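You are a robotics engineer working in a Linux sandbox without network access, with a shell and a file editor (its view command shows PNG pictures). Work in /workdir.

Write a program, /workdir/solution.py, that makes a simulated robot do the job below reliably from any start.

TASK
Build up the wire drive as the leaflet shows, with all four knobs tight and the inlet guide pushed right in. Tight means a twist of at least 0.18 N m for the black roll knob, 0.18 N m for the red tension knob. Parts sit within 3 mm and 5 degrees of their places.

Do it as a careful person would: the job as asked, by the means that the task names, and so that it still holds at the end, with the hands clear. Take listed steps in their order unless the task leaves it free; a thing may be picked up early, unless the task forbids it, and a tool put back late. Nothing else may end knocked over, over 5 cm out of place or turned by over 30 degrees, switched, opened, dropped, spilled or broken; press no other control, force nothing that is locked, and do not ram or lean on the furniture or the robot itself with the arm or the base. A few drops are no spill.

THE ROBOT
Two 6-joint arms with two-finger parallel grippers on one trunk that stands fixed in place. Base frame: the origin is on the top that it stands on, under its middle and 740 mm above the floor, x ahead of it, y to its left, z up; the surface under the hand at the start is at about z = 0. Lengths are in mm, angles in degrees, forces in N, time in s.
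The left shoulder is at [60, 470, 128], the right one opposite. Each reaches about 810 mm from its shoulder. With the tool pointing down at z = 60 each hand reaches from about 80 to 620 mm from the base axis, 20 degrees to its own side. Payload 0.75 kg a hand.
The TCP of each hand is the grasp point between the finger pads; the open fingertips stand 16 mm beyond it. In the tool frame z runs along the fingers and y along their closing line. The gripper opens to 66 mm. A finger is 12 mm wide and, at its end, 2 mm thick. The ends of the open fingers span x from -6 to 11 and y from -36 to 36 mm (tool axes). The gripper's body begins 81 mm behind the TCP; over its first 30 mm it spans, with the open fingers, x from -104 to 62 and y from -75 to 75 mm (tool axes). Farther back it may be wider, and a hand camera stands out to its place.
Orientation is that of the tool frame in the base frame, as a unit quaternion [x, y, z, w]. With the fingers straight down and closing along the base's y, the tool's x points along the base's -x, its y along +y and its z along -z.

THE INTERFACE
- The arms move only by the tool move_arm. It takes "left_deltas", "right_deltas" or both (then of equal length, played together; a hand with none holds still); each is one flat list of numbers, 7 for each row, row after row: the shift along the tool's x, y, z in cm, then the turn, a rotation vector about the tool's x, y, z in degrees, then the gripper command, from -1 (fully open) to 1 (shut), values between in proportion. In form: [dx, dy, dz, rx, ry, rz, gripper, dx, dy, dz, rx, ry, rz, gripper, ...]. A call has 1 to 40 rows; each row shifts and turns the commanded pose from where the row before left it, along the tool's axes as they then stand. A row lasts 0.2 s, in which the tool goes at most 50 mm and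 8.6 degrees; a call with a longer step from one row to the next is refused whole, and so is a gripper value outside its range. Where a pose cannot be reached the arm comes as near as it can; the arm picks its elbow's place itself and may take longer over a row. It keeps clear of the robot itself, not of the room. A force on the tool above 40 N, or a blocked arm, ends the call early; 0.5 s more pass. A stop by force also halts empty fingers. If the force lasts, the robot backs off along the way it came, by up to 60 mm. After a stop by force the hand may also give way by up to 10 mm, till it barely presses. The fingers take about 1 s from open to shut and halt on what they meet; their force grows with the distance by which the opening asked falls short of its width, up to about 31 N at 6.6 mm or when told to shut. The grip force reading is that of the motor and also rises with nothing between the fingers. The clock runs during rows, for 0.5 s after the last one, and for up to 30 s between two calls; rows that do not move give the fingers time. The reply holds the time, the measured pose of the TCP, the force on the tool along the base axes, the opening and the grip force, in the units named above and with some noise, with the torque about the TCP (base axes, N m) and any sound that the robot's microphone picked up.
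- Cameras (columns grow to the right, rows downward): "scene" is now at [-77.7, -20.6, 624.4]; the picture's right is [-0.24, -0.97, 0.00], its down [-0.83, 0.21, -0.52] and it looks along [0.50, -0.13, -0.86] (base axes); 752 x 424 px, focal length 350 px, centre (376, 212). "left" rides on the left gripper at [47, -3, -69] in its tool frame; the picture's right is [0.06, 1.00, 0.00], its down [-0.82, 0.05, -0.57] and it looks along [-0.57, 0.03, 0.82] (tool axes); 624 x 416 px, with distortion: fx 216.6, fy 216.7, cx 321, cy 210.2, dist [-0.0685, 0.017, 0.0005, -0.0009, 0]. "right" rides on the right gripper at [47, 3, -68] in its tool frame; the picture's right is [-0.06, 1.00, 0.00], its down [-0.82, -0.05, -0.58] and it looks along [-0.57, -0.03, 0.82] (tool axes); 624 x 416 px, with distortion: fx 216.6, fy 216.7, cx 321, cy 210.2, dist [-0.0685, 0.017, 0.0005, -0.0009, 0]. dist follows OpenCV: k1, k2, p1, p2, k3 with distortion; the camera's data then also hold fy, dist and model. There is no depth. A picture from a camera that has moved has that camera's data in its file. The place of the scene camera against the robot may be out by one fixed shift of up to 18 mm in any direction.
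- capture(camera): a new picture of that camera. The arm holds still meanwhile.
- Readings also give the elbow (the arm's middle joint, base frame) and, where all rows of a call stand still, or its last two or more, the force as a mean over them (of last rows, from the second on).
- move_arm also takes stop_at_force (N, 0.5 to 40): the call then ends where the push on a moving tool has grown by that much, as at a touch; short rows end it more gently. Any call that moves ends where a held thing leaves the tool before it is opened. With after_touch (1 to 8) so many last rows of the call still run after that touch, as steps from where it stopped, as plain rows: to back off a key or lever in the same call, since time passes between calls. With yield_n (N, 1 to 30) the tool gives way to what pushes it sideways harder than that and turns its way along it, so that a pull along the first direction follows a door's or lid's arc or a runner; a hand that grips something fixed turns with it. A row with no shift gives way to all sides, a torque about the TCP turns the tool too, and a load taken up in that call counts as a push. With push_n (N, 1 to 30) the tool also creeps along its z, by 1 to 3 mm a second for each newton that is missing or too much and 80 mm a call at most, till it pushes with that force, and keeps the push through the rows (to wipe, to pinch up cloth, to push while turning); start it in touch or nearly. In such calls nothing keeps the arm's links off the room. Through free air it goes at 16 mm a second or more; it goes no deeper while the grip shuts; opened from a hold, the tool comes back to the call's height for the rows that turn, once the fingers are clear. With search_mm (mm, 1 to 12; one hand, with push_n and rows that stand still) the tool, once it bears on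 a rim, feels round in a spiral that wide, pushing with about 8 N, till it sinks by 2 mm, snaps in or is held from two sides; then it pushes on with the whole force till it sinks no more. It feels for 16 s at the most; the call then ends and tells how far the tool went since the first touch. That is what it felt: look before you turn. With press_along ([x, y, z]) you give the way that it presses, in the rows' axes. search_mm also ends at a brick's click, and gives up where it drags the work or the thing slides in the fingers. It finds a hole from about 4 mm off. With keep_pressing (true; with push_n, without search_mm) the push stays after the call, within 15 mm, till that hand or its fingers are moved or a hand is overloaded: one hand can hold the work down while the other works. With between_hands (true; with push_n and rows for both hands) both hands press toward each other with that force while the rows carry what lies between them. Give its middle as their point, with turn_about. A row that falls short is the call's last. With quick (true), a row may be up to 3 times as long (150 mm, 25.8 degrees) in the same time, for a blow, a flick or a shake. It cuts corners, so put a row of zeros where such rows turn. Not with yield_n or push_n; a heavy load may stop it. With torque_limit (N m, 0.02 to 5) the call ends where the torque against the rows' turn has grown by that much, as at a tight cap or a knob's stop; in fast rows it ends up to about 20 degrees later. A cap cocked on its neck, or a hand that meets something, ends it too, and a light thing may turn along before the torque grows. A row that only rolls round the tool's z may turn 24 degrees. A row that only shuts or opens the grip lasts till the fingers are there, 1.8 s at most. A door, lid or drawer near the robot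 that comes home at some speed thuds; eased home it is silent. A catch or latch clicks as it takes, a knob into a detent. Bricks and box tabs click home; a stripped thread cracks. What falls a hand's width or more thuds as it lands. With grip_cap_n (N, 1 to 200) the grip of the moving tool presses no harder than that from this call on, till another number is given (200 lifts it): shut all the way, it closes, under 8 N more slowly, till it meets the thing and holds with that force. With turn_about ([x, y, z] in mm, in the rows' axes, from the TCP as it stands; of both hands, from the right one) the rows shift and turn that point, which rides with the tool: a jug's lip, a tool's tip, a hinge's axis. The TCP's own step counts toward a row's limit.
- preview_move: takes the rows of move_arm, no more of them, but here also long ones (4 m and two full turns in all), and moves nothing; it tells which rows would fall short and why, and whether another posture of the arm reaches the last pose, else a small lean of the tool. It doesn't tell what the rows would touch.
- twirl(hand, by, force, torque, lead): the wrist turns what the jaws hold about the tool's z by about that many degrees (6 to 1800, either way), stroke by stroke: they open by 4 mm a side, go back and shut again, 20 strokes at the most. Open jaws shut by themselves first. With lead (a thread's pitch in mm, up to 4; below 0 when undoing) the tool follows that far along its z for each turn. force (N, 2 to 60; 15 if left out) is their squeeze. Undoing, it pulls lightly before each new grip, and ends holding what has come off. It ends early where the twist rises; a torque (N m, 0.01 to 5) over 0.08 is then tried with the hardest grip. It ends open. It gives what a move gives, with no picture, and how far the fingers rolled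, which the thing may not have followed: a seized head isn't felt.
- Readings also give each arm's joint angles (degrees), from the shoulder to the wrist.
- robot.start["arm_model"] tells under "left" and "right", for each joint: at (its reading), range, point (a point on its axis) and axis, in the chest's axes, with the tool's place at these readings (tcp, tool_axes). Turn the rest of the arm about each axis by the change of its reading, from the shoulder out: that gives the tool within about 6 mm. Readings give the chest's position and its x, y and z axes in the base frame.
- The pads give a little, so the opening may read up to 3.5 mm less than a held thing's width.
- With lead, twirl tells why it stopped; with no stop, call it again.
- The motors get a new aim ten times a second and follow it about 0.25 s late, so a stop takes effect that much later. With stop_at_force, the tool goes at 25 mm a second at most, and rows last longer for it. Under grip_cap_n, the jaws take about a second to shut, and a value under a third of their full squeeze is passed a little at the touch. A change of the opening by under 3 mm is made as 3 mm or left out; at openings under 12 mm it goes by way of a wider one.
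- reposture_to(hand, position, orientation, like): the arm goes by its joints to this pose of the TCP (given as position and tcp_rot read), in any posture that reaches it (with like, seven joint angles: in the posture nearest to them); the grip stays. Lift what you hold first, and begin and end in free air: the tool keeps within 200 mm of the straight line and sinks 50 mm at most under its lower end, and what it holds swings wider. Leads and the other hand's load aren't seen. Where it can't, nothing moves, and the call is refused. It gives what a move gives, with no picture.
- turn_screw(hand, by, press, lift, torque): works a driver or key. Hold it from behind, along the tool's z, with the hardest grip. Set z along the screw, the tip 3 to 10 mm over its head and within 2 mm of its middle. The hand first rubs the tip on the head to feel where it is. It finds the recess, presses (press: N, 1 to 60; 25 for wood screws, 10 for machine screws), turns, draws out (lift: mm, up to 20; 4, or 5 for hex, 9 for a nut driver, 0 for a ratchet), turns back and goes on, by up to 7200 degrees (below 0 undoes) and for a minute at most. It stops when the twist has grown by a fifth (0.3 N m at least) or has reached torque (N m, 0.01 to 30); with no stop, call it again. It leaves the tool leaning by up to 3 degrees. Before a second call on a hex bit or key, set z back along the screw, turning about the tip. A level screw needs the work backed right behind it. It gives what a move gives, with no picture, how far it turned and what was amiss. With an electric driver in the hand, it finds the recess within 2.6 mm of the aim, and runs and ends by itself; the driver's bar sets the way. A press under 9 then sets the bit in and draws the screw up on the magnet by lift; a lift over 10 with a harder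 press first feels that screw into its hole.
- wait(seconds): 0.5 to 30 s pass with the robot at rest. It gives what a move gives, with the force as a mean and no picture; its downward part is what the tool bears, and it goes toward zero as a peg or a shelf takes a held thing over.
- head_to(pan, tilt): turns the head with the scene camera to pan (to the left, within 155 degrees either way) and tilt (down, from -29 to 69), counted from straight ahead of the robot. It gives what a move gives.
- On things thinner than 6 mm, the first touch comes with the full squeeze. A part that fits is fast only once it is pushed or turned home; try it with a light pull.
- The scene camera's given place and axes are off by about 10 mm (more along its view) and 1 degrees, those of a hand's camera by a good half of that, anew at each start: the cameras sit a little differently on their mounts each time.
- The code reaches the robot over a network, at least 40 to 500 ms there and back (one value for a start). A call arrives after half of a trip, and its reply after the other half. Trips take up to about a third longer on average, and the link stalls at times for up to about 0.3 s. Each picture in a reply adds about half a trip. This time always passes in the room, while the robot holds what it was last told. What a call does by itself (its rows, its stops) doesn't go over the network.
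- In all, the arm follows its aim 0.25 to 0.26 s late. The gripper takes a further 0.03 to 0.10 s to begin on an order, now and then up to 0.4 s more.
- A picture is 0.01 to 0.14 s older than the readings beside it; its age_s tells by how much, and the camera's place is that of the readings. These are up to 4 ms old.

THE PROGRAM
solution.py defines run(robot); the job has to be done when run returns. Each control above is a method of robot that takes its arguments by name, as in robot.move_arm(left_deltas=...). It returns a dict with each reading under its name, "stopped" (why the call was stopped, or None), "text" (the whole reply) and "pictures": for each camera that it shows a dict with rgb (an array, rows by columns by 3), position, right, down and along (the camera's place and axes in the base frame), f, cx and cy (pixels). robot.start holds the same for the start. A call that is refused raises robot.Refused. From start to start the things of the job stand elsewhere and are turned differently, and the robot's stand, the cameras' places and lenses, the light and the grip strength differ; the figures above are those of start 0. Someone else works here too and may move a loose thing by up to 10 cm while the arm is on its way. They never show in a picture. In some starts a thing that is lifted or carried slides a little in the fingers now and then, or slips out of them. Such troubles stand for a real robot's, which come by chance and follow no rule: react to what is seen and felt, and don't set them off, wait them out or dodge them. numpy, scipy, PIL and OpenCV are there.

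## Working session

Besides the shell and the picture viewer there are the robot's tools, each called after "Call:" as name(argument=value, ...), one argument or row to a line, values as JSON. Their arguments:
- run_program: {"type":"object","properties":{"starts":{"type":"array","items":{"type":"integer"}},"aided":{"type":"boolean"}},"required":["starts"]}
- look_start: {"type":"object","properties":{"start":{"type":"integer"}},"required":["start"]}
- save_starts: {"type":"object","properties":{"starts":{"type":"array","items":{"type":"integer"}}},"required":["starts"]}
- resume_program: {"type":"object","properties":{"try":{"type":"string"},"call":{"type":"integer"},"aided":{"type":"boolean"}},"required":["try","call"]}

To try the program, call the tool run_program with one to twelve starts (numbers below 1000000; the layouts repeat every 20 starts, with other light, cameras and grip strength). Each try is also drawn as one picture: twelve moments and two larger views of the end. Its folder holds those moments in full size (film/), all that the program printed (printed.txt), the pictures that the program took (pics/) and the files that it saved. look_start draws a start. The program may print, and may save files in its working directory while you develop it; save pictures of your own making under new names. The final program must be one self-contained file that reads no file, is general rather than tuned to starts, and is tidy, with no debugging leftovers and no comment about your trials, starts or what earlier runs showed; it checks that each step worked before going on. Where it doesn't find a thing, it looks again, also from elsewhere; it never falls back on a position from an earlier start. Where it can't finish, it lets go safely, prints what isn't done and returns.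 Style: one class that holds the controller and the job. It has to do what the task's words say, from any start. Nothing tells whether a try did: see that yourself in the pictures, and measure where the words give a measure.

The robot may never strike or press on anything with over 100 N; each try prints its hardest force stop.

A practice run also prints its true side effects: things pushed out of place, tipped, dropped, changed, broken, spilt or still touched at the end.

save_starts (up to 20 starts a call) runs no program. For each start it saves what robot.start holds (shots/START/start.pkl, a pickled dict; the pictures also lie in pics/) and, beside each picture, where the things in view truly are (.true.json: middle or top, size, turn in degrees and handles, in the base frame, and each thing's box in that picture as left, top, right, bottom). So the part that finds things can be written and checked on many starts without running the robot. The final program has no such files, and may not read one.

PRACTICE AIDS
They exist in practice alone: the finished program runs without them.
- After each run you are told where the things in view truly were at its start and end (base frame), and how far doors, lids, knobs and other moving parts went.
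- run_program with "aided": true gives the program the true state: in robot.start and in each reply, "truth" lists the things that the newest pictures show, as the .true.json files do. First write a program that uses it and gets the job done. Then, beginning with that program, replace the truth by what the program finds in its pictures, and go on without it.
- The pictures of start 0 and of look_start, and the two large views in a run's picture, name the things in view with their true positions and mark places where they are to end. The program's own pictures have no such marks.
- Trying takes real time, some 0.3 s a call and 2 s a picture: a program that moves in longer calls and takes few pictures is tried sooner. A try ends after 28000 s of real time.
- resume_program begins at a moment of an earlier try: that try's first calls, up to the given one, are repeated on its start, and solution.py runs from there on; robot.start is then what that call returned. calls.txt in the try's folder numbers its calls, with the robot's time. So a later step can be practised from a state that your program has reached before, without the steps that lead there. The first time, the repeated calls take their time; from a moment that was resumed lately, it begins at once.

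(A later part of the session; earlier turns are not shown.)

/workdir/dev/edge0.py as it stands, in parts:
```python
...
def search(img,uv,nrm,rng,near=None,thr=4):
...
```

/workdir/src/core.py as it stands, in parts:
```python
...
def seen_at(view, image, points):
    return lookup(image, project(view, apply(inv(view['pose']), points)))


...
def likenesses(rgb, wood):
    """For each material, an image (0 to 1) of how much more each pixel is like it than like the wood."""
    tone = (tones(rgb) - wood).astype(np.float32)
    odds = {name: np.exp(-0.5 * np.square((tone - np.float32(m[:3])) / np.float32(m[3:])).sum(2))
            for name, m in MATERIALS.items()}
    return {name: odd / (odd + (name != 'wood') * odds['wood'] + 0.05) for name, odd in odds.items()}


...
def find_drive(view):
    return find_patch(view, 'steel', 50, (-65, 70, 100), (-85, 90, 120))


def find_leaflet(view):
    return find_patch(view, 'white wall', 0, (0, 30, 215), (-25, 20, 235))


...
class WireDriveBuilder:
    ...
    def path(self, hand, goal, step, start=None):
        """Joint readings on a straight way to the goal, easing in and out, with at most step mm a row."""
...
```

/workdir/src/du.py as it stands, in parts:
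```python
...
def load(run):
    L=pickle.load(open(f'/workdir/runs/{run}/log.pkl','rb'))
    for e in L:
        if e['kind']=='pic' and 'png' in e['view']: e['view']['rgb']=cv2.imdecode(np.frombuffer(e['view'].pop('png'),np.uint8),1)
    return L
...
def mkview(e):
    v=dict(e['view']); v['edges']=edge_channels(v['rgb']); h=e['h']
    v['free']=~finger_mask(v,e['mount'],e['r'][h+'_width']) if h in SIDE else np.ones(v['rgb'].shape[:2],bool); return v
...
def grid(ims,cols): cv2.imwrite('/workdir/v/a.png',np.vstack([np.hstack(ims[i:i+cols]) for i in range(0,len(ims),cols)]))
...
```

View /workdir/runs/034_start186/film.png

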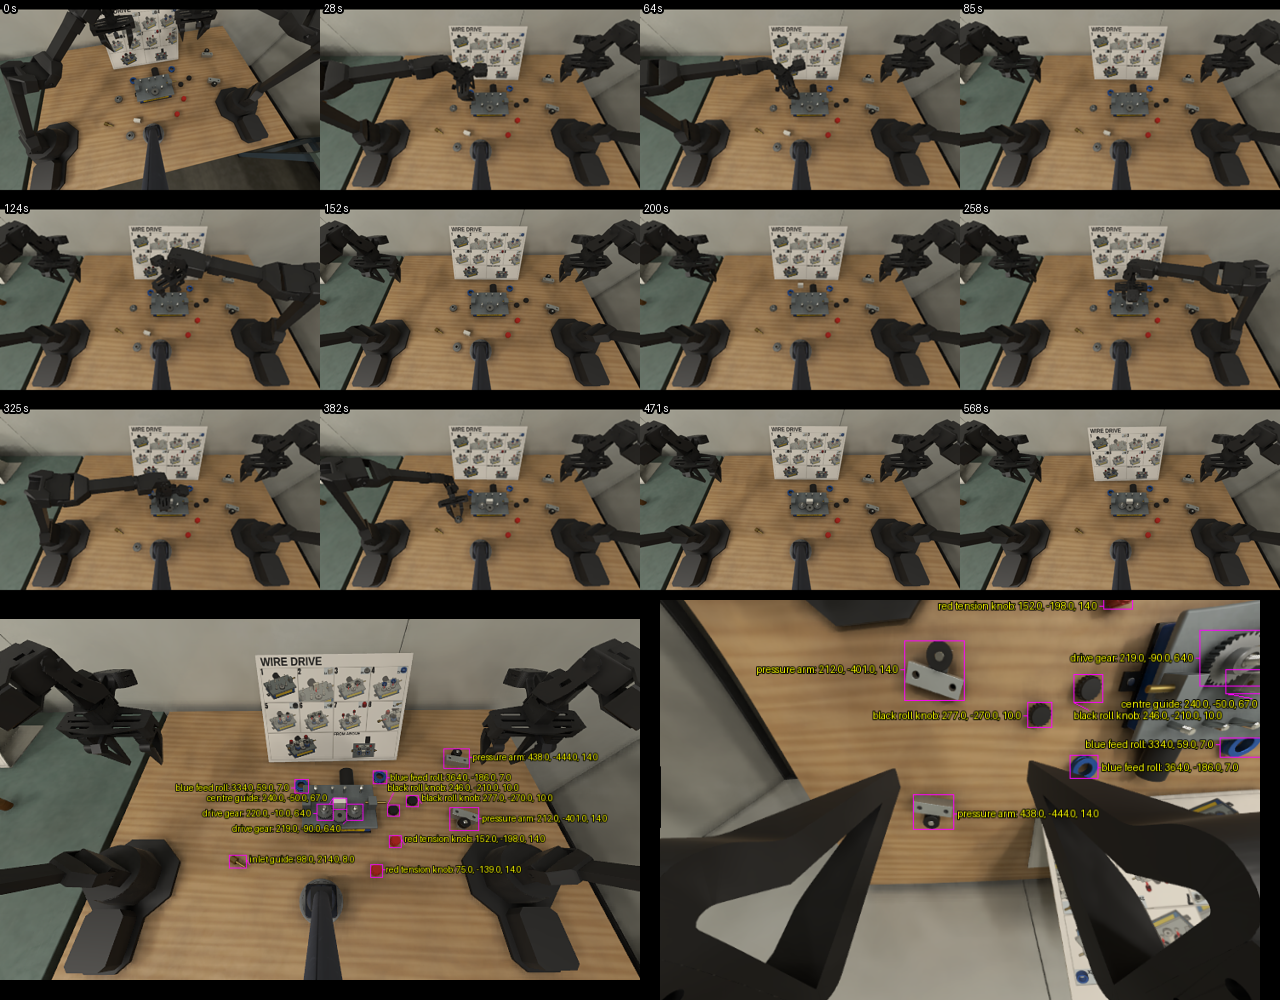

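```bash
cd /workdir/src; cat sh.py; cat du.py | head -120; python sh.py 034_start186 42 51 53 59
```

```text
from du import *
a=sys.argv; c='-c' in a; a=[x for x in a if x!='-c']; n=[int(x) for x in a[2:]]
show(a[1],n,cols=min(len(n),4 if c else 3),w=480 if c else 624,crop=(180,130,440,390) if c else None)
import sys,pickle,json,glob; sys.path.insert(0,'/workdir/src'); sys.path.append('/workdir/dev')
exec(''.join(open('/workdir/src/'+f).read() for f in ('a_geo.py','b_models.py','c_vision.py','d_ctrl.py','e_job.py')))
from mont import mont
np.set_printoptions(precision=2, suppress=True, linewidth=200, legacy='1.25')
def load(run):
    L=pickle.load(open(f'/workdir/runs/{run}/log.pkl','rb'))
    for e in L:
        if e['kind']=='pic' and 'png' in e['view']: e['view']['rgb']=cv2.imdecode(np.frombuffer(e['view'].pop('png'),np.uint8),1)
    return L
def picd(run): return {e['no']:e for e in load(run) if e['kind']=='pic'}
def show(run,nos,cols=3,w=624,crop=None):
    P=picd(run); ims=[]
    for n in nos:
        im=bgr(P[n]); im=im if P[n]['h']=='scene' else im[::-1,::-1]
        if crop and P[n]['h']!='scene': im=im[crop[1]:crop[3],crop[0]:crop[2]]
        h=int(w*(crop[3]-crop[1])/(crop[2]-crop[0])) if crop else w*2//3
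        im=cv2.resize((255*(im/255.)**.8).astype(np.uint8),(w,h),interpolation=cv2.INTER_CUBIC); cv2.putText(im,'#%d'%n,(4,20),0,.7,(0,255,255),2); ims.append(im)
    while len(ims)%cols: ims.append(ims[0]*0)
    cv2.imwrite('/workdir/v/a.png',np.vstack([np.hstack(ims[i:i+cols]) for i in range(0,len(ims),cols)]))
def builder(run,label):
    import zlib
    e=[e for e in load(run) if e['kind']=='snap' and e['label']==label][-1]
    class R: start=e['r']
    b=WireDriveBuilder(R); b.__dict__.update(pickle.loads(zlib.decompress(e['data']))); return b
def pics(run,tag=None): return [e for e in load(run) if e['kind']=='pic' and (tag is None or e.get('tag')==tag)]
def bgr(e): return np.ascontiguousarray((e['view'] if 'view' in e else e)['rgb'][...,::-1])
def rd(r,h):
    M=shift(*r[h+'_position']); M[:3,:3]=Rotation.from_quat(r[h+'_tcp_rot']).as_matrix(); return M
def mkview(e):
    v=dict(e['view']); v['edges']=edge_channels(v['rgb']); h=e['h']
    v['free']=~finger_mask(v,e['mount'],e['r'][h+'_width']) if h in SIDE else np.ones(v['rgb'].shape[:2],bool); return v
def draw(v,items,centre=None,half=60,sc=3.5,gam=.7):
    im=cv2.resize((255*(v['rgb'][...,::-1]/255.)**gam).astype(np.uint8),None,fx=sc,fy=sc,interpolation=cv2.INTER_CUBIC)
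    for pts,col in items:
        for p in project(v,pts): cv2.circle(im,tuple(np.round(((p+.5)*sc-.5)*16).astype(int)),18,col,-1,cv2.LINE_AA,4)
    if centre is not None:
        u=project(v,centre); im=cv2.getRectSubPix(im,(int(2*half*sc),)*2,tuple(map(float,u*sc)))
    return np.ascontiguousarray(im[::-1,::-1])
def joint(build,par,free,views,Ms,priors,S,schedule,prior=2.0):
    """refine model parameters and poses; the edges' motion per parameter is found by nearest marks"""
    from scipy.spatial import cKDTree
    par=dict(par); p0=dict(par); Si=np.linalg.inv(S)
    for rng in schedule:
        shape=build(par); n=len(free); N=n+6*len(Ms); obs=[]
        alt=[build(dict(par,**{k:par[k]+0.004})) for k in free]
        for v,M in zip(views,Ms):
            rows=visible_edges(v,shape,M); eye=inv(M)[:3,3]; P=rows[:,:3]; dX=[]
            for a in alt:
                Q=np.vstack([solid_edges(s,eye) for s in a])[:,:3]; d,i=cKDTree(Q).query(P); dX.append((Q[i]-P)/0.004*(d<0.02)[:,None])
            px=project(v,apply(M,P)); al=unit(project(v,apply(M,P+.1*rows[:,3:6]))-px); nr=al[:,::-1]*[-1,1]
            off,g=find_edges(v['edges'],px,nr,rng,False); obs.append((P,np.array(dX),px+nr*off[:,None],nr,rows[:,9]*np.minimum(g/12,1)))
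        dp=np.zeros(n)
        for it in range(4):
            H=np.zeros((N,N)); g=np.zeros(N); R=[]
            for j,(v,(P,dX,uv,nr,w0)) in enumerate(zip(views,obs)):
                M=Ms[j]; X=P+np.tensordot(dp,dX,1); f=lambda M,X:((project(v,apply(M,X))-uv)*nr).sum(1); r=f(M,X); R.append(r[w0>0])
                J=np.array([(f(M,X+.01*d)-r)/.01 for d in dX]+[(f(M@twist(d),X)-r)/.01 for d in np.eye(6)*.01]).T
                s=max(.5,rng*.45); w=w0/(1+(r/s)**2)/(1.5*s)**2; ix=np.r_[np.arange(n),n+6*j+np.arange(6)]
                H[np.ix_(ix,ix)]+=J.T@(J*w[:,None]); g[ix]+=J.T@(w*r); ix=ix[n:]; H[np.ix_(ix,ix)]+=Si; g[ix]+=Si@untwist(inv(priors[j])@M)
            H[np.arange(n),np.arange(n)]+=1/prior**2; g[:n]+=(dp+[par[k]-p0[k] for k in free])/prior**2
            d=-np.linalg.solve(H,g); dp+=d[:n]
            for j in range(len(Ms)): Ms[j]=Ms[j]@twist(d[n+6*j:n+6*j+6])
        for k,x in zip(free,dp): par[k]+=x
    R=np.concatenate(R); print('inl',(np.abs(R)<0.7).mean().round(3),'med',np.median(np.abs(R)).round(3),{k:round(float(v),2) for k,v in par.items()})
    return par,Ms
KIND={'centre guide':('centre guide',90,(0,0)),'drive gear':('gear',0,(0,0)),'blue feed roll':('feed roll',0,(0,0)),'black roll knob':('black knob',0,(0,0)),'red tension knob':('red knob',0,(0,0)),'pressure arm':('pressure arm',90,(15,0)),'inlet guide':('inlet guide',-90,(0,5.5))}
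def truepose(t): k,y,o=KIND[t['name']]; return k,shift(*t['centre'][:2])@turn('z',t['yaw']+y)@shift(*o)
def rays(v,px):
    K=np.array([[v['f'],0,v['cx']],[0,v.get('fy',v['f']),v['cy']],[0,0,1]]); u=cv2.undistortPoints(np.asarray(px,float)[:,None],K,np.array(v.get('dist',np.zeros(5)),float))[:,0]; return np.c_[u,np.ones(len(u))]
def shot(s,cam):
    from scipy.optimize import least_squares
    d=pickle.load(open(f'/workdir/shots/{s}/start.pkl','rb')); v=dict(d['pictures'][cam]); C=shift(*v['position']); C[:3,:3]=Rotation.from_matrix(np.transpose([v['right'],v['down'],v['along']])).as_matrix()
    th=[t for t in json.load(open(f'/workdir/shots/{s}/pics/000_{cam}.true.json'))['things'] if t['name'] in KIND and 'box' in t]; H,W=v['rgb'].shape[:2]
    th=[t for t in th if t['box'][0]>3 and t['box'][1]>3 and t['box'][2]<W-3 and t['box'][3]<H-3]; v['nominal']=C
    if len(th)<4: return None,None
    pts=[np.vstack([apply(truepose(t)[1]@so['at'],so['marks'][:,:3]) for so in SHAPES[truepose(t)[0]]]) for t in th]
    def res(y):
        A=inv(C@twist(y)); r=[]
        for t,p in zip(th,pts): u=project(v,apply(A,p)); r+=list((u.min(0)+u.max(0))/2-(np.add(t['box'][:2],t['box'][2:])/2-.5))
        return np.r_[r,y/([15]*3+[3]*3)]
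    r=least_squares(res,np.zeros(6),loss='soft_l1'); v['pose']=C@twist(r.x); v['edges']=edge_channels(v['rgb'])
    v['free']=np.ones((H,W),bool) if cam=='scene' else ~finger_mask(v,CAMERA_MOUNT[cam]@shift(z=5),62); v['res']=np.median(abs(r.fun[:-6]))
    return v,th
def trace(run,a,b,hand):
    L=load(run); st=None
    for e in L:
        if e['kind']=='pic':
            st=e['state']
            if a<=locals().get('n',0)<=b: print('   pic',e['no'])
        if 'n' in e: n=e['n']
        if 'n' in e and a<=n<=b and 'r' in e:
            class R: start=e['r']
            B=WireDriveBuilder(R); B.state=st; T=inv(B.drive())@B.tool(hand); k=e['args']; d=np.reshape(k.get(hand+'_deltas',[0]*7),(-1,7))
            print(n,'rows',len(d),'sum',d[:,:6].sum(0)*[10,10,10,1,1,1],{x:y for x,y in k.items() if 'deltas' not in x and x!='press_along'},'->',T[:3,3],'tilt %.1f roll %.0f'%(tilt_of(T@DOWN),B.roll(hand)),'w',e['r'][hand+'_width'],'F',e['r'][hand+'_wrist_force'],(e['r']['stopped'] or '')[11:70])
def scatter(series,xl,yl,title='',size=(310,250)):
    im=np.full((size[1],size[0],3),255,np.uint8); f=lambda x,y:(int((x-xl[0])/(xl[1]-xl[0])*size[0]),int((yl[1]-y)/(yl[1]-yl[0])*size[1]))
    cv2.line(im,f(xl[0],0),f(xl[1],0),(190,)*3); cv2.line(im,f(0,yl[0]),f(0,yl[1]),(190,)*3)
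    for (X,Y),c in zip(series,[(0,0,255),(255,0,0),(0,150,0),(0,0,0),(200,0,200)]):
        for x,y in zip(X,Y): cv2.circle(im,f(np.clip(x,-1e4,1e4),np.clip(y,-1e4,1e4)),1,c,-1)
    cv2.putText(im,'%s x%.2g..%.2g y%.2g..%.2g'%(title,*xl,*yl),(3,12),0,.4,(0,0,0)); cv2.rectangle(im,(0,0),(size[0]-1,size[1]-1),(0,0,0)); return im
def grid(ims,cols): cv2.imwrite('/workdir/v/a.png',np.vstack([np.hstack(ims[i:i+cols]) for i in range(0,len(ims),cols)]))
def jac(h,q):
    T=forward(h,q); J=[]
    for d in np.eye(6)*1e-3:
        U=forward(h,q+d); J.append(np.r_[(U-T)[:3,3]/1000, Rotation.from_matrix(U[:3,:3]@T[:3,:3].T).as_rotvec()]/np.radians(1e-3))
    return np.array(J)
def tr(run,p0,p1,hand=None):
    L=load(run); n=[i for i,e in enumerate(L) if e['kind']=='pic' and e['no'] in (p0,p1)]; hand=hand or L[n[0]]['h']
    a=[e['n'] for e in L[n[0]:n[1]] if 'n' in e]; trace(run,a[0],a[-1],hand)
```

View /workdir/v/a.png

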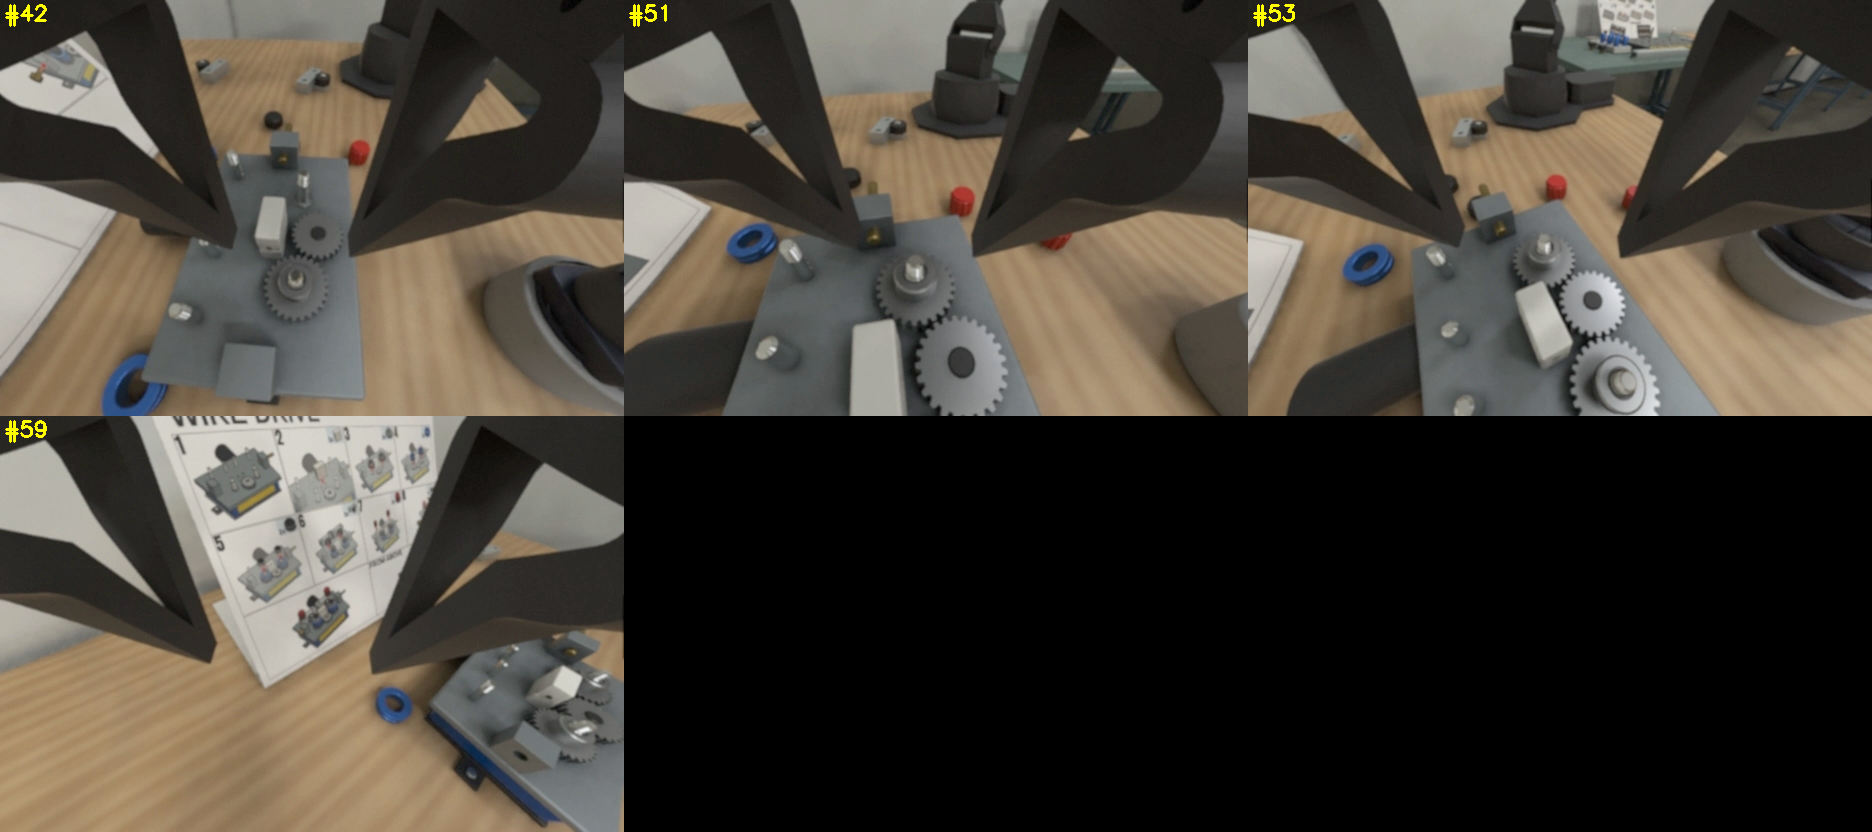

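```bash
cd /workdir/src; cat pr.sh; cat sb.sh; W=230 ./pr.sh 034_start177 | grep -n -B14 -A14 "passed its limit" | head -60
cat > /tmp/seat.py <<'E'
import glob,re,collections,numpy as np
D=collections.defaultdict(list)
for f in sorted(glob.glob('/workdir/runs/0[23]*_start*/printed.txt')):
    k=None
    for l in open(f):
        m=re.search(r'== STEP (.*?) \[',l)
        if m: k=m.group(1)
        m=re.search(r'#(\d+) seated (\S+) share (\S+)',l)
        if m: D[k].append((float(m.group(3)),float(m.group(2)),f.split('/')[3],int(m.group(1))))
for k,v in D.items():
    s=np.array([x[0] for x in v]); print(k,len(v),np.percentile(s,[0,1,3,10,30,50,90]).round(2)); print('   ',[(x[0],x[1],x[2][:3]+x[2][9:],x[3]) for x in sorted(v)[:22]])
E
python /tmp/seat.py
```

```text
#!/bin/bash
sed 's/ *$//; s/ stops so far.*//' /workdir/runs/$1/printed.txt | grep -v '^    \[c[0-9]* t=[0-9]*\]$' | cut -c1-${W:-300}
#!/bin/bash
cd /workdir/runs; for r in $1_*; do e=$(grep -E "^(The drive is built|Not fitted|KeyError|Traceback)" $r/printed.txt | cut -c1-50); echo "$r $e :: $(grep -B1 SETBACK $r/printed.txt | grep -v -E 'SETBACK|^--' | sed 's/stopped in row.*left the tool.*/DROP/; s/the part //' | cut -c1-56 | uniq -c | tr -s ' ' | tr '\n' ';') drops $(grep -c '^    \[c.*left the tool' $r/printed.txt) tw $(awk '/twist/{if($3>p)p=$3} /== STEP/{if(p)printf "%s ",p; p=0}' $r/printed.txt)"; done
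295-  #125 loose [('inlet guide', array([321.34,  98.43,  -0.35]), 2, 0.7)]
296-  #125 at grasp [-0.08 -0.34 -0.98  0.11 -0.23 -0.22]
297-  #126 held inlet guide share 0.88 [-0.02 -0.08 -0.18 -0.01 -0.11 -0.53] w 17.1
298-  #127 held inlet guide share 0.85 [ 0.23  0.   -0.34  0.06 -0.07  0.03] w 17.1
299-  #128 held inlet guide share 0.89 [ 0.14  0.   -0.17  0.06  0.05  0.05] w 17.1
300-  #128 lined [ 1.01 30.29  0.57 -0.13 -0.01 -0.21] 1.1
301-  #128 lined [ 0.94 30.54 -1.52  0.21 -0.   -0.13] 1.8
302-  #128 lined [ 1.81 30.26 -0.18 -0.39 -0.    0.2 ] 1.9
303-  #128 lined [-0.42 31.45 -0.92  0.21  0.03  0.03] 1.1
304-    [c730 t=1539] row 2 (left hand): SANK the left: [0.2, -6.5, 3.1]
305-  #129 held inlet guide share 0.87 [ 5.64  0.05  3.58 -0.05  1.25 -0.02] w 15.0
306-  #129 pressed [-0.38  0.33 -2.62  4.09  2.19  0.84] [0.0, 1.3, 2.2]
307-  #130 held inlet guide share 0.80 [ 0.79 -0.   -0.16  0.01 -1.44  0.02] w 15.0
308-  #130 worked 14 [-0.07  0.09 -2.97  4.23  2.61  0.34] [-5.6, 14.7, 12.1]
309:    [c734 t=1547] row 4 (left hand): the force on the tool passed its limit at 40 N (the readings are from after the stop)
310-  #131 held inlet guide share 0.85 [ 0.42  0.02 -0.22 -0.04 -1.57  0.04] w 14.8
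311-  #131 worked 20 [-0.22  0.08 -2.73  3.57  2.89  0.04] [-2.5, 3.5, 1.6]
312-  #132 seated 1.4 share 0.98
313-The drive is built.
314-END
None 30 [0.23 0.24 0.25 0.29 0.38 0.64 0.73]
    [(0.23, -0.1, '024141', 53), (0.25, 6.7, '024141', 65), (0.27, 10.4, '024141', 51), (0.29, 0.3, '024141', 67), (0.3, -1.6, '024141', 54), (0.3, 2.1, '024141', 70), (0.34, -2.4, '024141', 52), (0.36, -2.6, '024141', 66), (0.37, -1.8, '024141', 68), (0.38, -2.2, '024141', 55), (0.41, -2.0, '024141', 69), (0.59, 3.1, '020105', 74), (0.6, 0.4, '020105', 72), (0.62, 0.9, '020105', 71), (0.64, 2.5, '020105', 70), (0.64, 3.4, '020105', 86), (0.64, 5.7, '020105', 84), (0.66, 2.4, '020105', 87), (0.66, 4.6, '020105', 85), (0.67, 1.0, '020105', 73), (0.68, 5.7, '020105', 67), (0.68, 6.8, '020105', 83)]
centre guide 64 [0.07 0.08 0.1  0.79 0.91 0.96 1.  ]
    [(0.07, -0.6, '033170', 35), (0.09, 6.5, '033170', 36), (0.1, 6.7, '033170', 37), (0.14, 6.8, '033170', 38), (0.22, 3.5, '033170', 39), (0.71, 0.0, '034176', 29), (0.79, -0.2, '034185', 29), (0.79, 1.0, '031163', 29), (0.8, 0.5, '034187', 28), (0.84, -0.1, '034178', 27), (0.84, 0.0, '022146', 33), (0.86, -0.3, '021126', 33), (0.86, 0.1, '034177', 27), (0.86, 0.2, '033166', 35), (0.88, 0.2, '034186', 32), (0.9, -0.2, '031152', 34), (0.9, 0.2, '022148', 29), (0.91, -0.2, '034180', 41), (0.91, -0.1, '031159', 38), (0.91, 0.4, '034179', 28), (0.91, 0.5, '033174', 29), (0.92, -0.2, '034181', 29)]
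gear 129 [0.27 0.33 0.35 0.42 0.51 0.57 0.69]
    [(0.27, 1.7, '034186', 56), (0.32, -0.2, '034186', 53), (0.34, 0.7, '034186', 54), (0.35, 0.6, '034186', 51), (0.35, 1.5, '034186', 52), (0.36, 0.6, '034186', 41), (0.36, 0.6, '034186', 55), (0.36, 9.3, '021136', 36), (0.38, -0.4, '021136', 35), (0.38, 0.5, '022151', 37), (0.4, -0.0, '031159', 52), (0.4, 0.5, '034186', 42), (0.41, 0.6, '031161', 42), (0.42, 3.5, '031157', 44), (0.42, 6.1, '031157', 43), (0.44, 0.3, '022151', 38), (0.44, 1.8, '021132', 47), (0.44, 2.1, '021136', 43), (0.45, -0.1, '034179', 40), (0.45, 0.1, '034180', 47), (0.45, 0.9, '033164', 42), (0.45, 2.0, '031160', 37)]
feed roll 128 [0.23 0.25 0.27 0.39 0.86 0.9  0.96]
    [(0.23, 0.2, '022141', 80), (0.25, -0.0, '022141', 66), (0.25, 9.9, '022141', 61), (0.26, -1.4, '022141', 64), (0.27, -1.5, '022141', 78), (0.27, 1.7, '022141', 59), (0.29, -2.4, '022141', 60), (0.29, -2.0, '022141', 79), (0.3, -1.7, '022141', 81), (0.32, -2.3, '022141', 67), (0.33, -2.5, '022141', 65), (0.33, -2.0, '022141', 62), (0.39, -2.1, '022141', 63), (0.39, -2.0, '022141', 82), (0.4, 9.9, '022141', 68), (0.74, -1.2, '034185', 47), (0.78, -1.5, '031152', 60), (0.79, -0.9, '021136', 55), (0.8, -1.1, '034180', 65), (0.8, -0.8, '034182', 45), (0.8, -0.3, '021124', 55), (0.8, -0.3, '021138', 68)]
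black knob 675 [0.45 0.49 0.51 0.55 0.61 0.64 0.7 ]
    [(0.45, 2.3, '033168', 68), (0.46, 2.3, '031157', 74), (0.48, 0.8, '031157', 86), (0.48, 1.0, '031157', 75), (0.48, 3.4, '022142', 75), (0.49, 1.0, '034179', 63), (0.49, 2.3, '022142', 76), (0.49, 3.3, '031162', 75), (0.49, 4.9, '033168', 66), (0.49, 5.4, '034179', 70), (0.49, 5.5, '034180', 72), (0.49, 6.5, '034184', 65), (0.5, 1.0, '022144', 79), (0.5, 2.1, '034180', 75), (0.5, 3.2, '034180', 85), (0.5, 3.4, '021132', 72), (0.5, 3.4, '034179', 61), (0.5, 3.7, '033168', 67), (0.5, 4.7, '034179', 60), (0.5, 6.9, '033168', 64), (0.51, 0.8, '031162', 77), (0.51, 3.3, '031157', 73)]
pressure arm 136 [0.57 0.6  0.64 0.68 0.73 0.78 0.85]
    [(0.57, 1.2, '034184', 93), (0.6, 6.0, '033171', 163), (0.61, 5.9, '033171', 133), (0.64, 1.0, '031161', 93), (0.64, 5.8, '033171', 123), (0.64, 5.9, '033171', 122), (0.64, 6.1, '033171', 146), (0.65, 5.9, '033171', 165), (0.66, 6.2, '033171', 134), (0.67, 1.5, '031161', 87), (0.67, 5.7, '033171', 141), (0.67, 5.9, '033171', 121), (0.67, 6.1, '033171', 145), (0.68, 0.7, '033164', 88), (0.68, 5.7, '033171', 139), (0.68, 6.0, '033171', 147), (0.68, 6.0, '033171', 157), (0.69, 0.0, '033168', 90), (0.69, 5.8, '033171', 140), (0.69, 5.9, '033171', 151), (0.69, 5.9, '033171', 169), (0.7, 5.7, '033171', 153)]
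red knob 715 [0.08 0.1  0.13 0.62 0.68 0.71 0.75]
    [(0.08, 4.3, '021131', 159), (0.08, 7.2, '021131', 153), (0.09, -0.4, '021131', 147), (0.1, -1.2, '021131', 150), (0.1, -1.0, '021131', 141), (0.1, -1.0, '021131', 162), (0.1, 3.5, '021131', 129), (0.1, 3.5, '021131', 157), (0.1, 3.7, '021131', 146), (0.1, 7.5, '021131', 126), (0.11, 7.0, '021131', 132), (0.11, 7.3, '021131', 156), (0.12, -0.4, '021131', 123), (0.12, 6.5, '021131', 140), (0.12, 7.8, '021131', 135), (0.13, -1.2, '021131', 121), (0.13, -0.7, '021131', 127), (0.13, 2.9, '022146', 135), (0.13, 3.6, '021131', 134), (0.13, 3.8, '021131', 128), (0.13, 6.3, '021131', 158), (0.13, 6.7, '021131', 131)]
inlet guide 54 [0.61 0.67 0.74 0.87 0.92 0.94 0.99]
    [(0.61, 0.5, '021132', 134), (0.73, 1.2, '031155', 127), (0.74, 1.4, '034182', 124), (0.77, 0.4, '031154', 142), (0.79, 1.1, '031162', 131), (0.87, 1.0, '033167', 123), (0.87, 1.1, '034184', 128), (0.88, 0.3, '031152', 133), (0.89, 1.0, '031156', 144), (0.89, 1.0, '034180', 129), (0.9, 1.1, '022144', 125), (0.9, 1.1, '033175', 127), (0.91, 0.3, '034183', 132), (0.91, 0.4, '022148', 146), (0.91, 0.5, '022149', 130), (0.92, 0.4, '021136', 133), (0.92, 1.1, '031157', 136), (0.92, 1.1, '031159', 135), (0.93, 0.4, '021123', 128), (0.93, 0.4, '021129', 137), (0.93, 0.4, '033174', 138), (0.93, 0.6, '021126', 137)]
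```

```bash
cd /workdir/src; W=900 ./pr.sh 034_start186 | grep -E "#5[789] survey"; cat > /tmp/edge.py <<'E'
import sys; sys.path.insert(0,'/workdir/src')
from du import *
for r in sorted(glob.glob('/workdir/runs/03[134]_start*')):
    r=r.split('/')[-1]; L=pickle.load(open(f'/workdir/runs/{r}/log.pkl','rb')); e=[e for e in L if e['kind']=='pic'][0]
    e['view']['rgb']=cv2.imdecode(np.frombuffer(e['view'].pop('png'),np.uint8),1)
    v=mkview(e); v['like']=likenesses(v['rgb'],e['wood']); g=np.mgrid[300:1000:4, -570:570:4, 0:1].transpose(1,2,3,0)[:,:,0]
    s=seen_at(v,v['like']['wood'],g).mean(1); D=find_drive(v)[0]; Lf=find_leaflet(v)[0]
    print(r,'drive %.0f leaflet foot %.0f'%(D[0,3],Lf[0,3]),[g[s>t][-1,0,0]-D[0,3] for t in (.1,.15,.25,.35)], s[-20:].max().round(2), s[int((D[0,3]+400-300)/4)].round(2))
E
python /tmp/edge.py
```

```text
  #57 survey {'gear'} [('pressur', 424.0, -443.0, 0.92), ('pressur', 225.0, -408.0, 0.91), ('inlet g', 96.0, 216.0, 0.83), ('red kno', 71.0, -140.0, 0.78), ('black k', 243.0, -211.0, 0.77), ('black k', 275.0, -272.0, 0.75), ('red kno', 149.0, -200.0, 0.74), ('feed ro', 363.0, -187.0, 0.64), ('feed ro', 331.0, 58.0, 0.61), ('gear le', 675.0, 235.0, 0.43), ('gear le', 671.0, -500.0, 0.37), ('gear le', 663.0, 489.0, 0.37), ('gear le', 683.0, -342.0, 0.35), ('gear le', 674.0, -568.0, 0.34), ('gear le', 666.0, 418.0, 0.33), ('gear le', 463.0, -588.0, 0.32), ('gear le', 665.0, 375.0, 0.32), ('gear le', 671.0, 451.0, 0.3)]
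  #58 survey left 400 330 {'gear'} 19
  #59 survey left 430 120 set() 20
031_start152 drive 354 leaflet foot 582 [462.0, 462.0, 462.0, 458.0] 0.02 0.52
031_start153 drive 284 leaflet foot 458 [448.0, 444.0, 444.0, 440.0] 0.0 0.5
031_start154 drive 334 leaflet foot 514 [438.0, 434.0, 418.0, 410.0] 0.01 0.52
031_start155 drive 356 leaflet foot 558 [456.0, 444.0, 440.0, 436.0] 0.03 0.53
031_start156 drive 320 leaflet foot 486 [440.0, 440.0, 440.0, 436.0] 0.01 0.5
031_start157 drive 316 leaflet foot 528 [420.0, 416.0, 412.0, 412.0] 0.01 0.49
031_start158 drive 364 leaflet foot 598 [452.0, 452.0, 448.0, 444.0] 0.02 0.51
031_start159 drive 284 leaflet foot 504 [444.0, 444.0, 440.0, 436.0] 0.0 0.5
031_start160 drive 292 leaflet foot 516 [456.0, 456.0, 452.0, 444.0] 0.01 0.54
031_start161 drive 334 leaflet foot 508 [454.0, 454.0, 450.0, 438.0] 0.01 0.5
031_start162 drive 350 leaflet foot 546 [462.0, 458.0, 458.0, 450.0] 0.01 0.51
031_start163 drive 282 leaflet foot 496 [430.0, 430.0, 430.0, 422.0] 0.0 0.54
033_start164 drive 356 leaflet foot 560 [448.0, 448.0, 444.0, 444.0] 0.01 0.5
033_start165 drive 370 leaflet foot 592 [474.0, 474.0, 470.0, 466.0] 0.02 0.51
033_start166 drive 252 leaflet foot 450 [424.0, 424.0, 420.0, 420.0] 0.0 0.52
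033_start167 drive 328 leaflet foot 552 [452.0, 448.0, 432.0, 428.0] 0.02 0.49
033_start168 drive 330 leaflet foot 550 [442.0, 442.0, 442.0, 442.0] 0.02 0.53
033_start169 drive 346 leaflet foot 570 [446.0, 446.0, 442.0, 442.0] 0.02 0.53
033_start170 drive 286 leaflet foot 498 [450.0, 450.0, 446.0, 442.0] 0.0 0.52
033_start171 drive 318 leaflet foot 508 [438.0, 434.0, 430.0, 426.0] 0.0 0.52
033_start172 drive 350 leaflet foot 578 [458.0, 458.0, 454.0, 454.0] 0.02 0.52
033_start173 drive 288 leaflet foot 464 [460.0, 456.0, 456.0, 452.0] 0.0 0.49
033_start174 drive 360 leaflet foot 554 [464.0, 464.0, 464.0, 460.0] 0.03 0.52
033_start175 drive 348 leaflet foot 556 [460.0, 452.0, 448.0, 444.0] 0.02 0.53
034_start176 drive 344 leaflet foot 506 [432.0, 432.0, 432.0, 428.0] 0.01 0.51
034_start177 drive 340 leaflet foot 562 [452.0, 452.0, 444.0, 424.0] 0.02 0.52
034_start178 drive 348 leaflet foot 580 [440.0, 440.0, 440.0, 436.0] 0.02 0.48
034_start179 drive 274 leaflet foot 488 [426.0, 426.0, 426.0, 422.0] 0.0 0.48
034_start180 drive 302 leaflet foot 530 [470.0, 470.0, 462.0, 458.0] 0.03 0.49
034_start181 drive 346 leaflet foot 524 [466.0, 466.0, 458.0, 458.0] 0.02 0.5
034_start182 drive 326 leaflet foot 518 [450.0, 450.0, 446.0, 430.0] 0.01 0.51
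034_start183 drive 292 leaflet foot 510 [452.0, 452.0, 444.0, 424.0] 0.0 0.53
034_start184 drive 360 leaflet foot 566 [448.0, 448.0, 444.0, 444.0] 0.02 0.49
034_start185 drive 344 leaflet foot 556 [448.0, 448.0, 440.0, 436.0] 0.01 0.52
034_start186 drive 232 leaflet foot 440 [452.0, 448.0, 444.0, 444.0] 0.0 0.51
034_start187 drive 336 leaflet foot 562 [452.0, 448.0, 440.0, 432.0] 0.04 0.5
```

```bash
cd /workdir/src; cat > /tmp/edge.py <<'E'
import sys; sys.path.insert(0,'/workdir/src')
from du import *
ims=[]
for r in sorted(glob.glob('/workdir/runs/03[3]_start*')):
    r=r.split('/')[-1]; L=pickle.load(open(f'/workdir/runs/{r}/log.pkl','rb')); e=[e for e in L if e['kind']=='pic'][0]
    e['view']['rgb']=cv2.imdecode(np.frombuffer(e['view'].pop('png'),np.uint8),1)
    v=mkview(e); v['like']=likenesses(v['rgb'],e['wood']); g=np.mgrid[-100:1000:4, -900:900:4, 0:1].transpose(1,2,3,0)[:,:,0]
    w=seen_at(v,v['like']['wood'],g); s=w[100:190].mean(0); D=find_drive(v)[0]
    print(r,D[:2,3],g[0,s>.25,1][[0,-1]])
    ims.append(np.ascontiguousarray(seen_at(v,v['rgb'],g)[::-1,::-1,::-1]))
grid(ims,4)
E
python /tmp/edge.py
```

```text
033_start164 [356. -88.] [-708  536]
033_start165 [370.  -4.] [-648  652]
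033_start166 [252. -44.] [-636  564]
033_start167 [ 328. -106.] [-756  520]
033_start168 [330.  -8.] [-648  612]
033_start169 [346.  54.] [-564  672]
033_start170 [286.  48.] [-576  676]
033_start171 [318.  -6.] [-636  596]
033_start172 [350.  16.] [-624  664]
033_start173 [288. -32.] [-664  612]
033_start174 [360. -18.] [-656  620]
033_start175 [348.  -4.] [-644  632]
```

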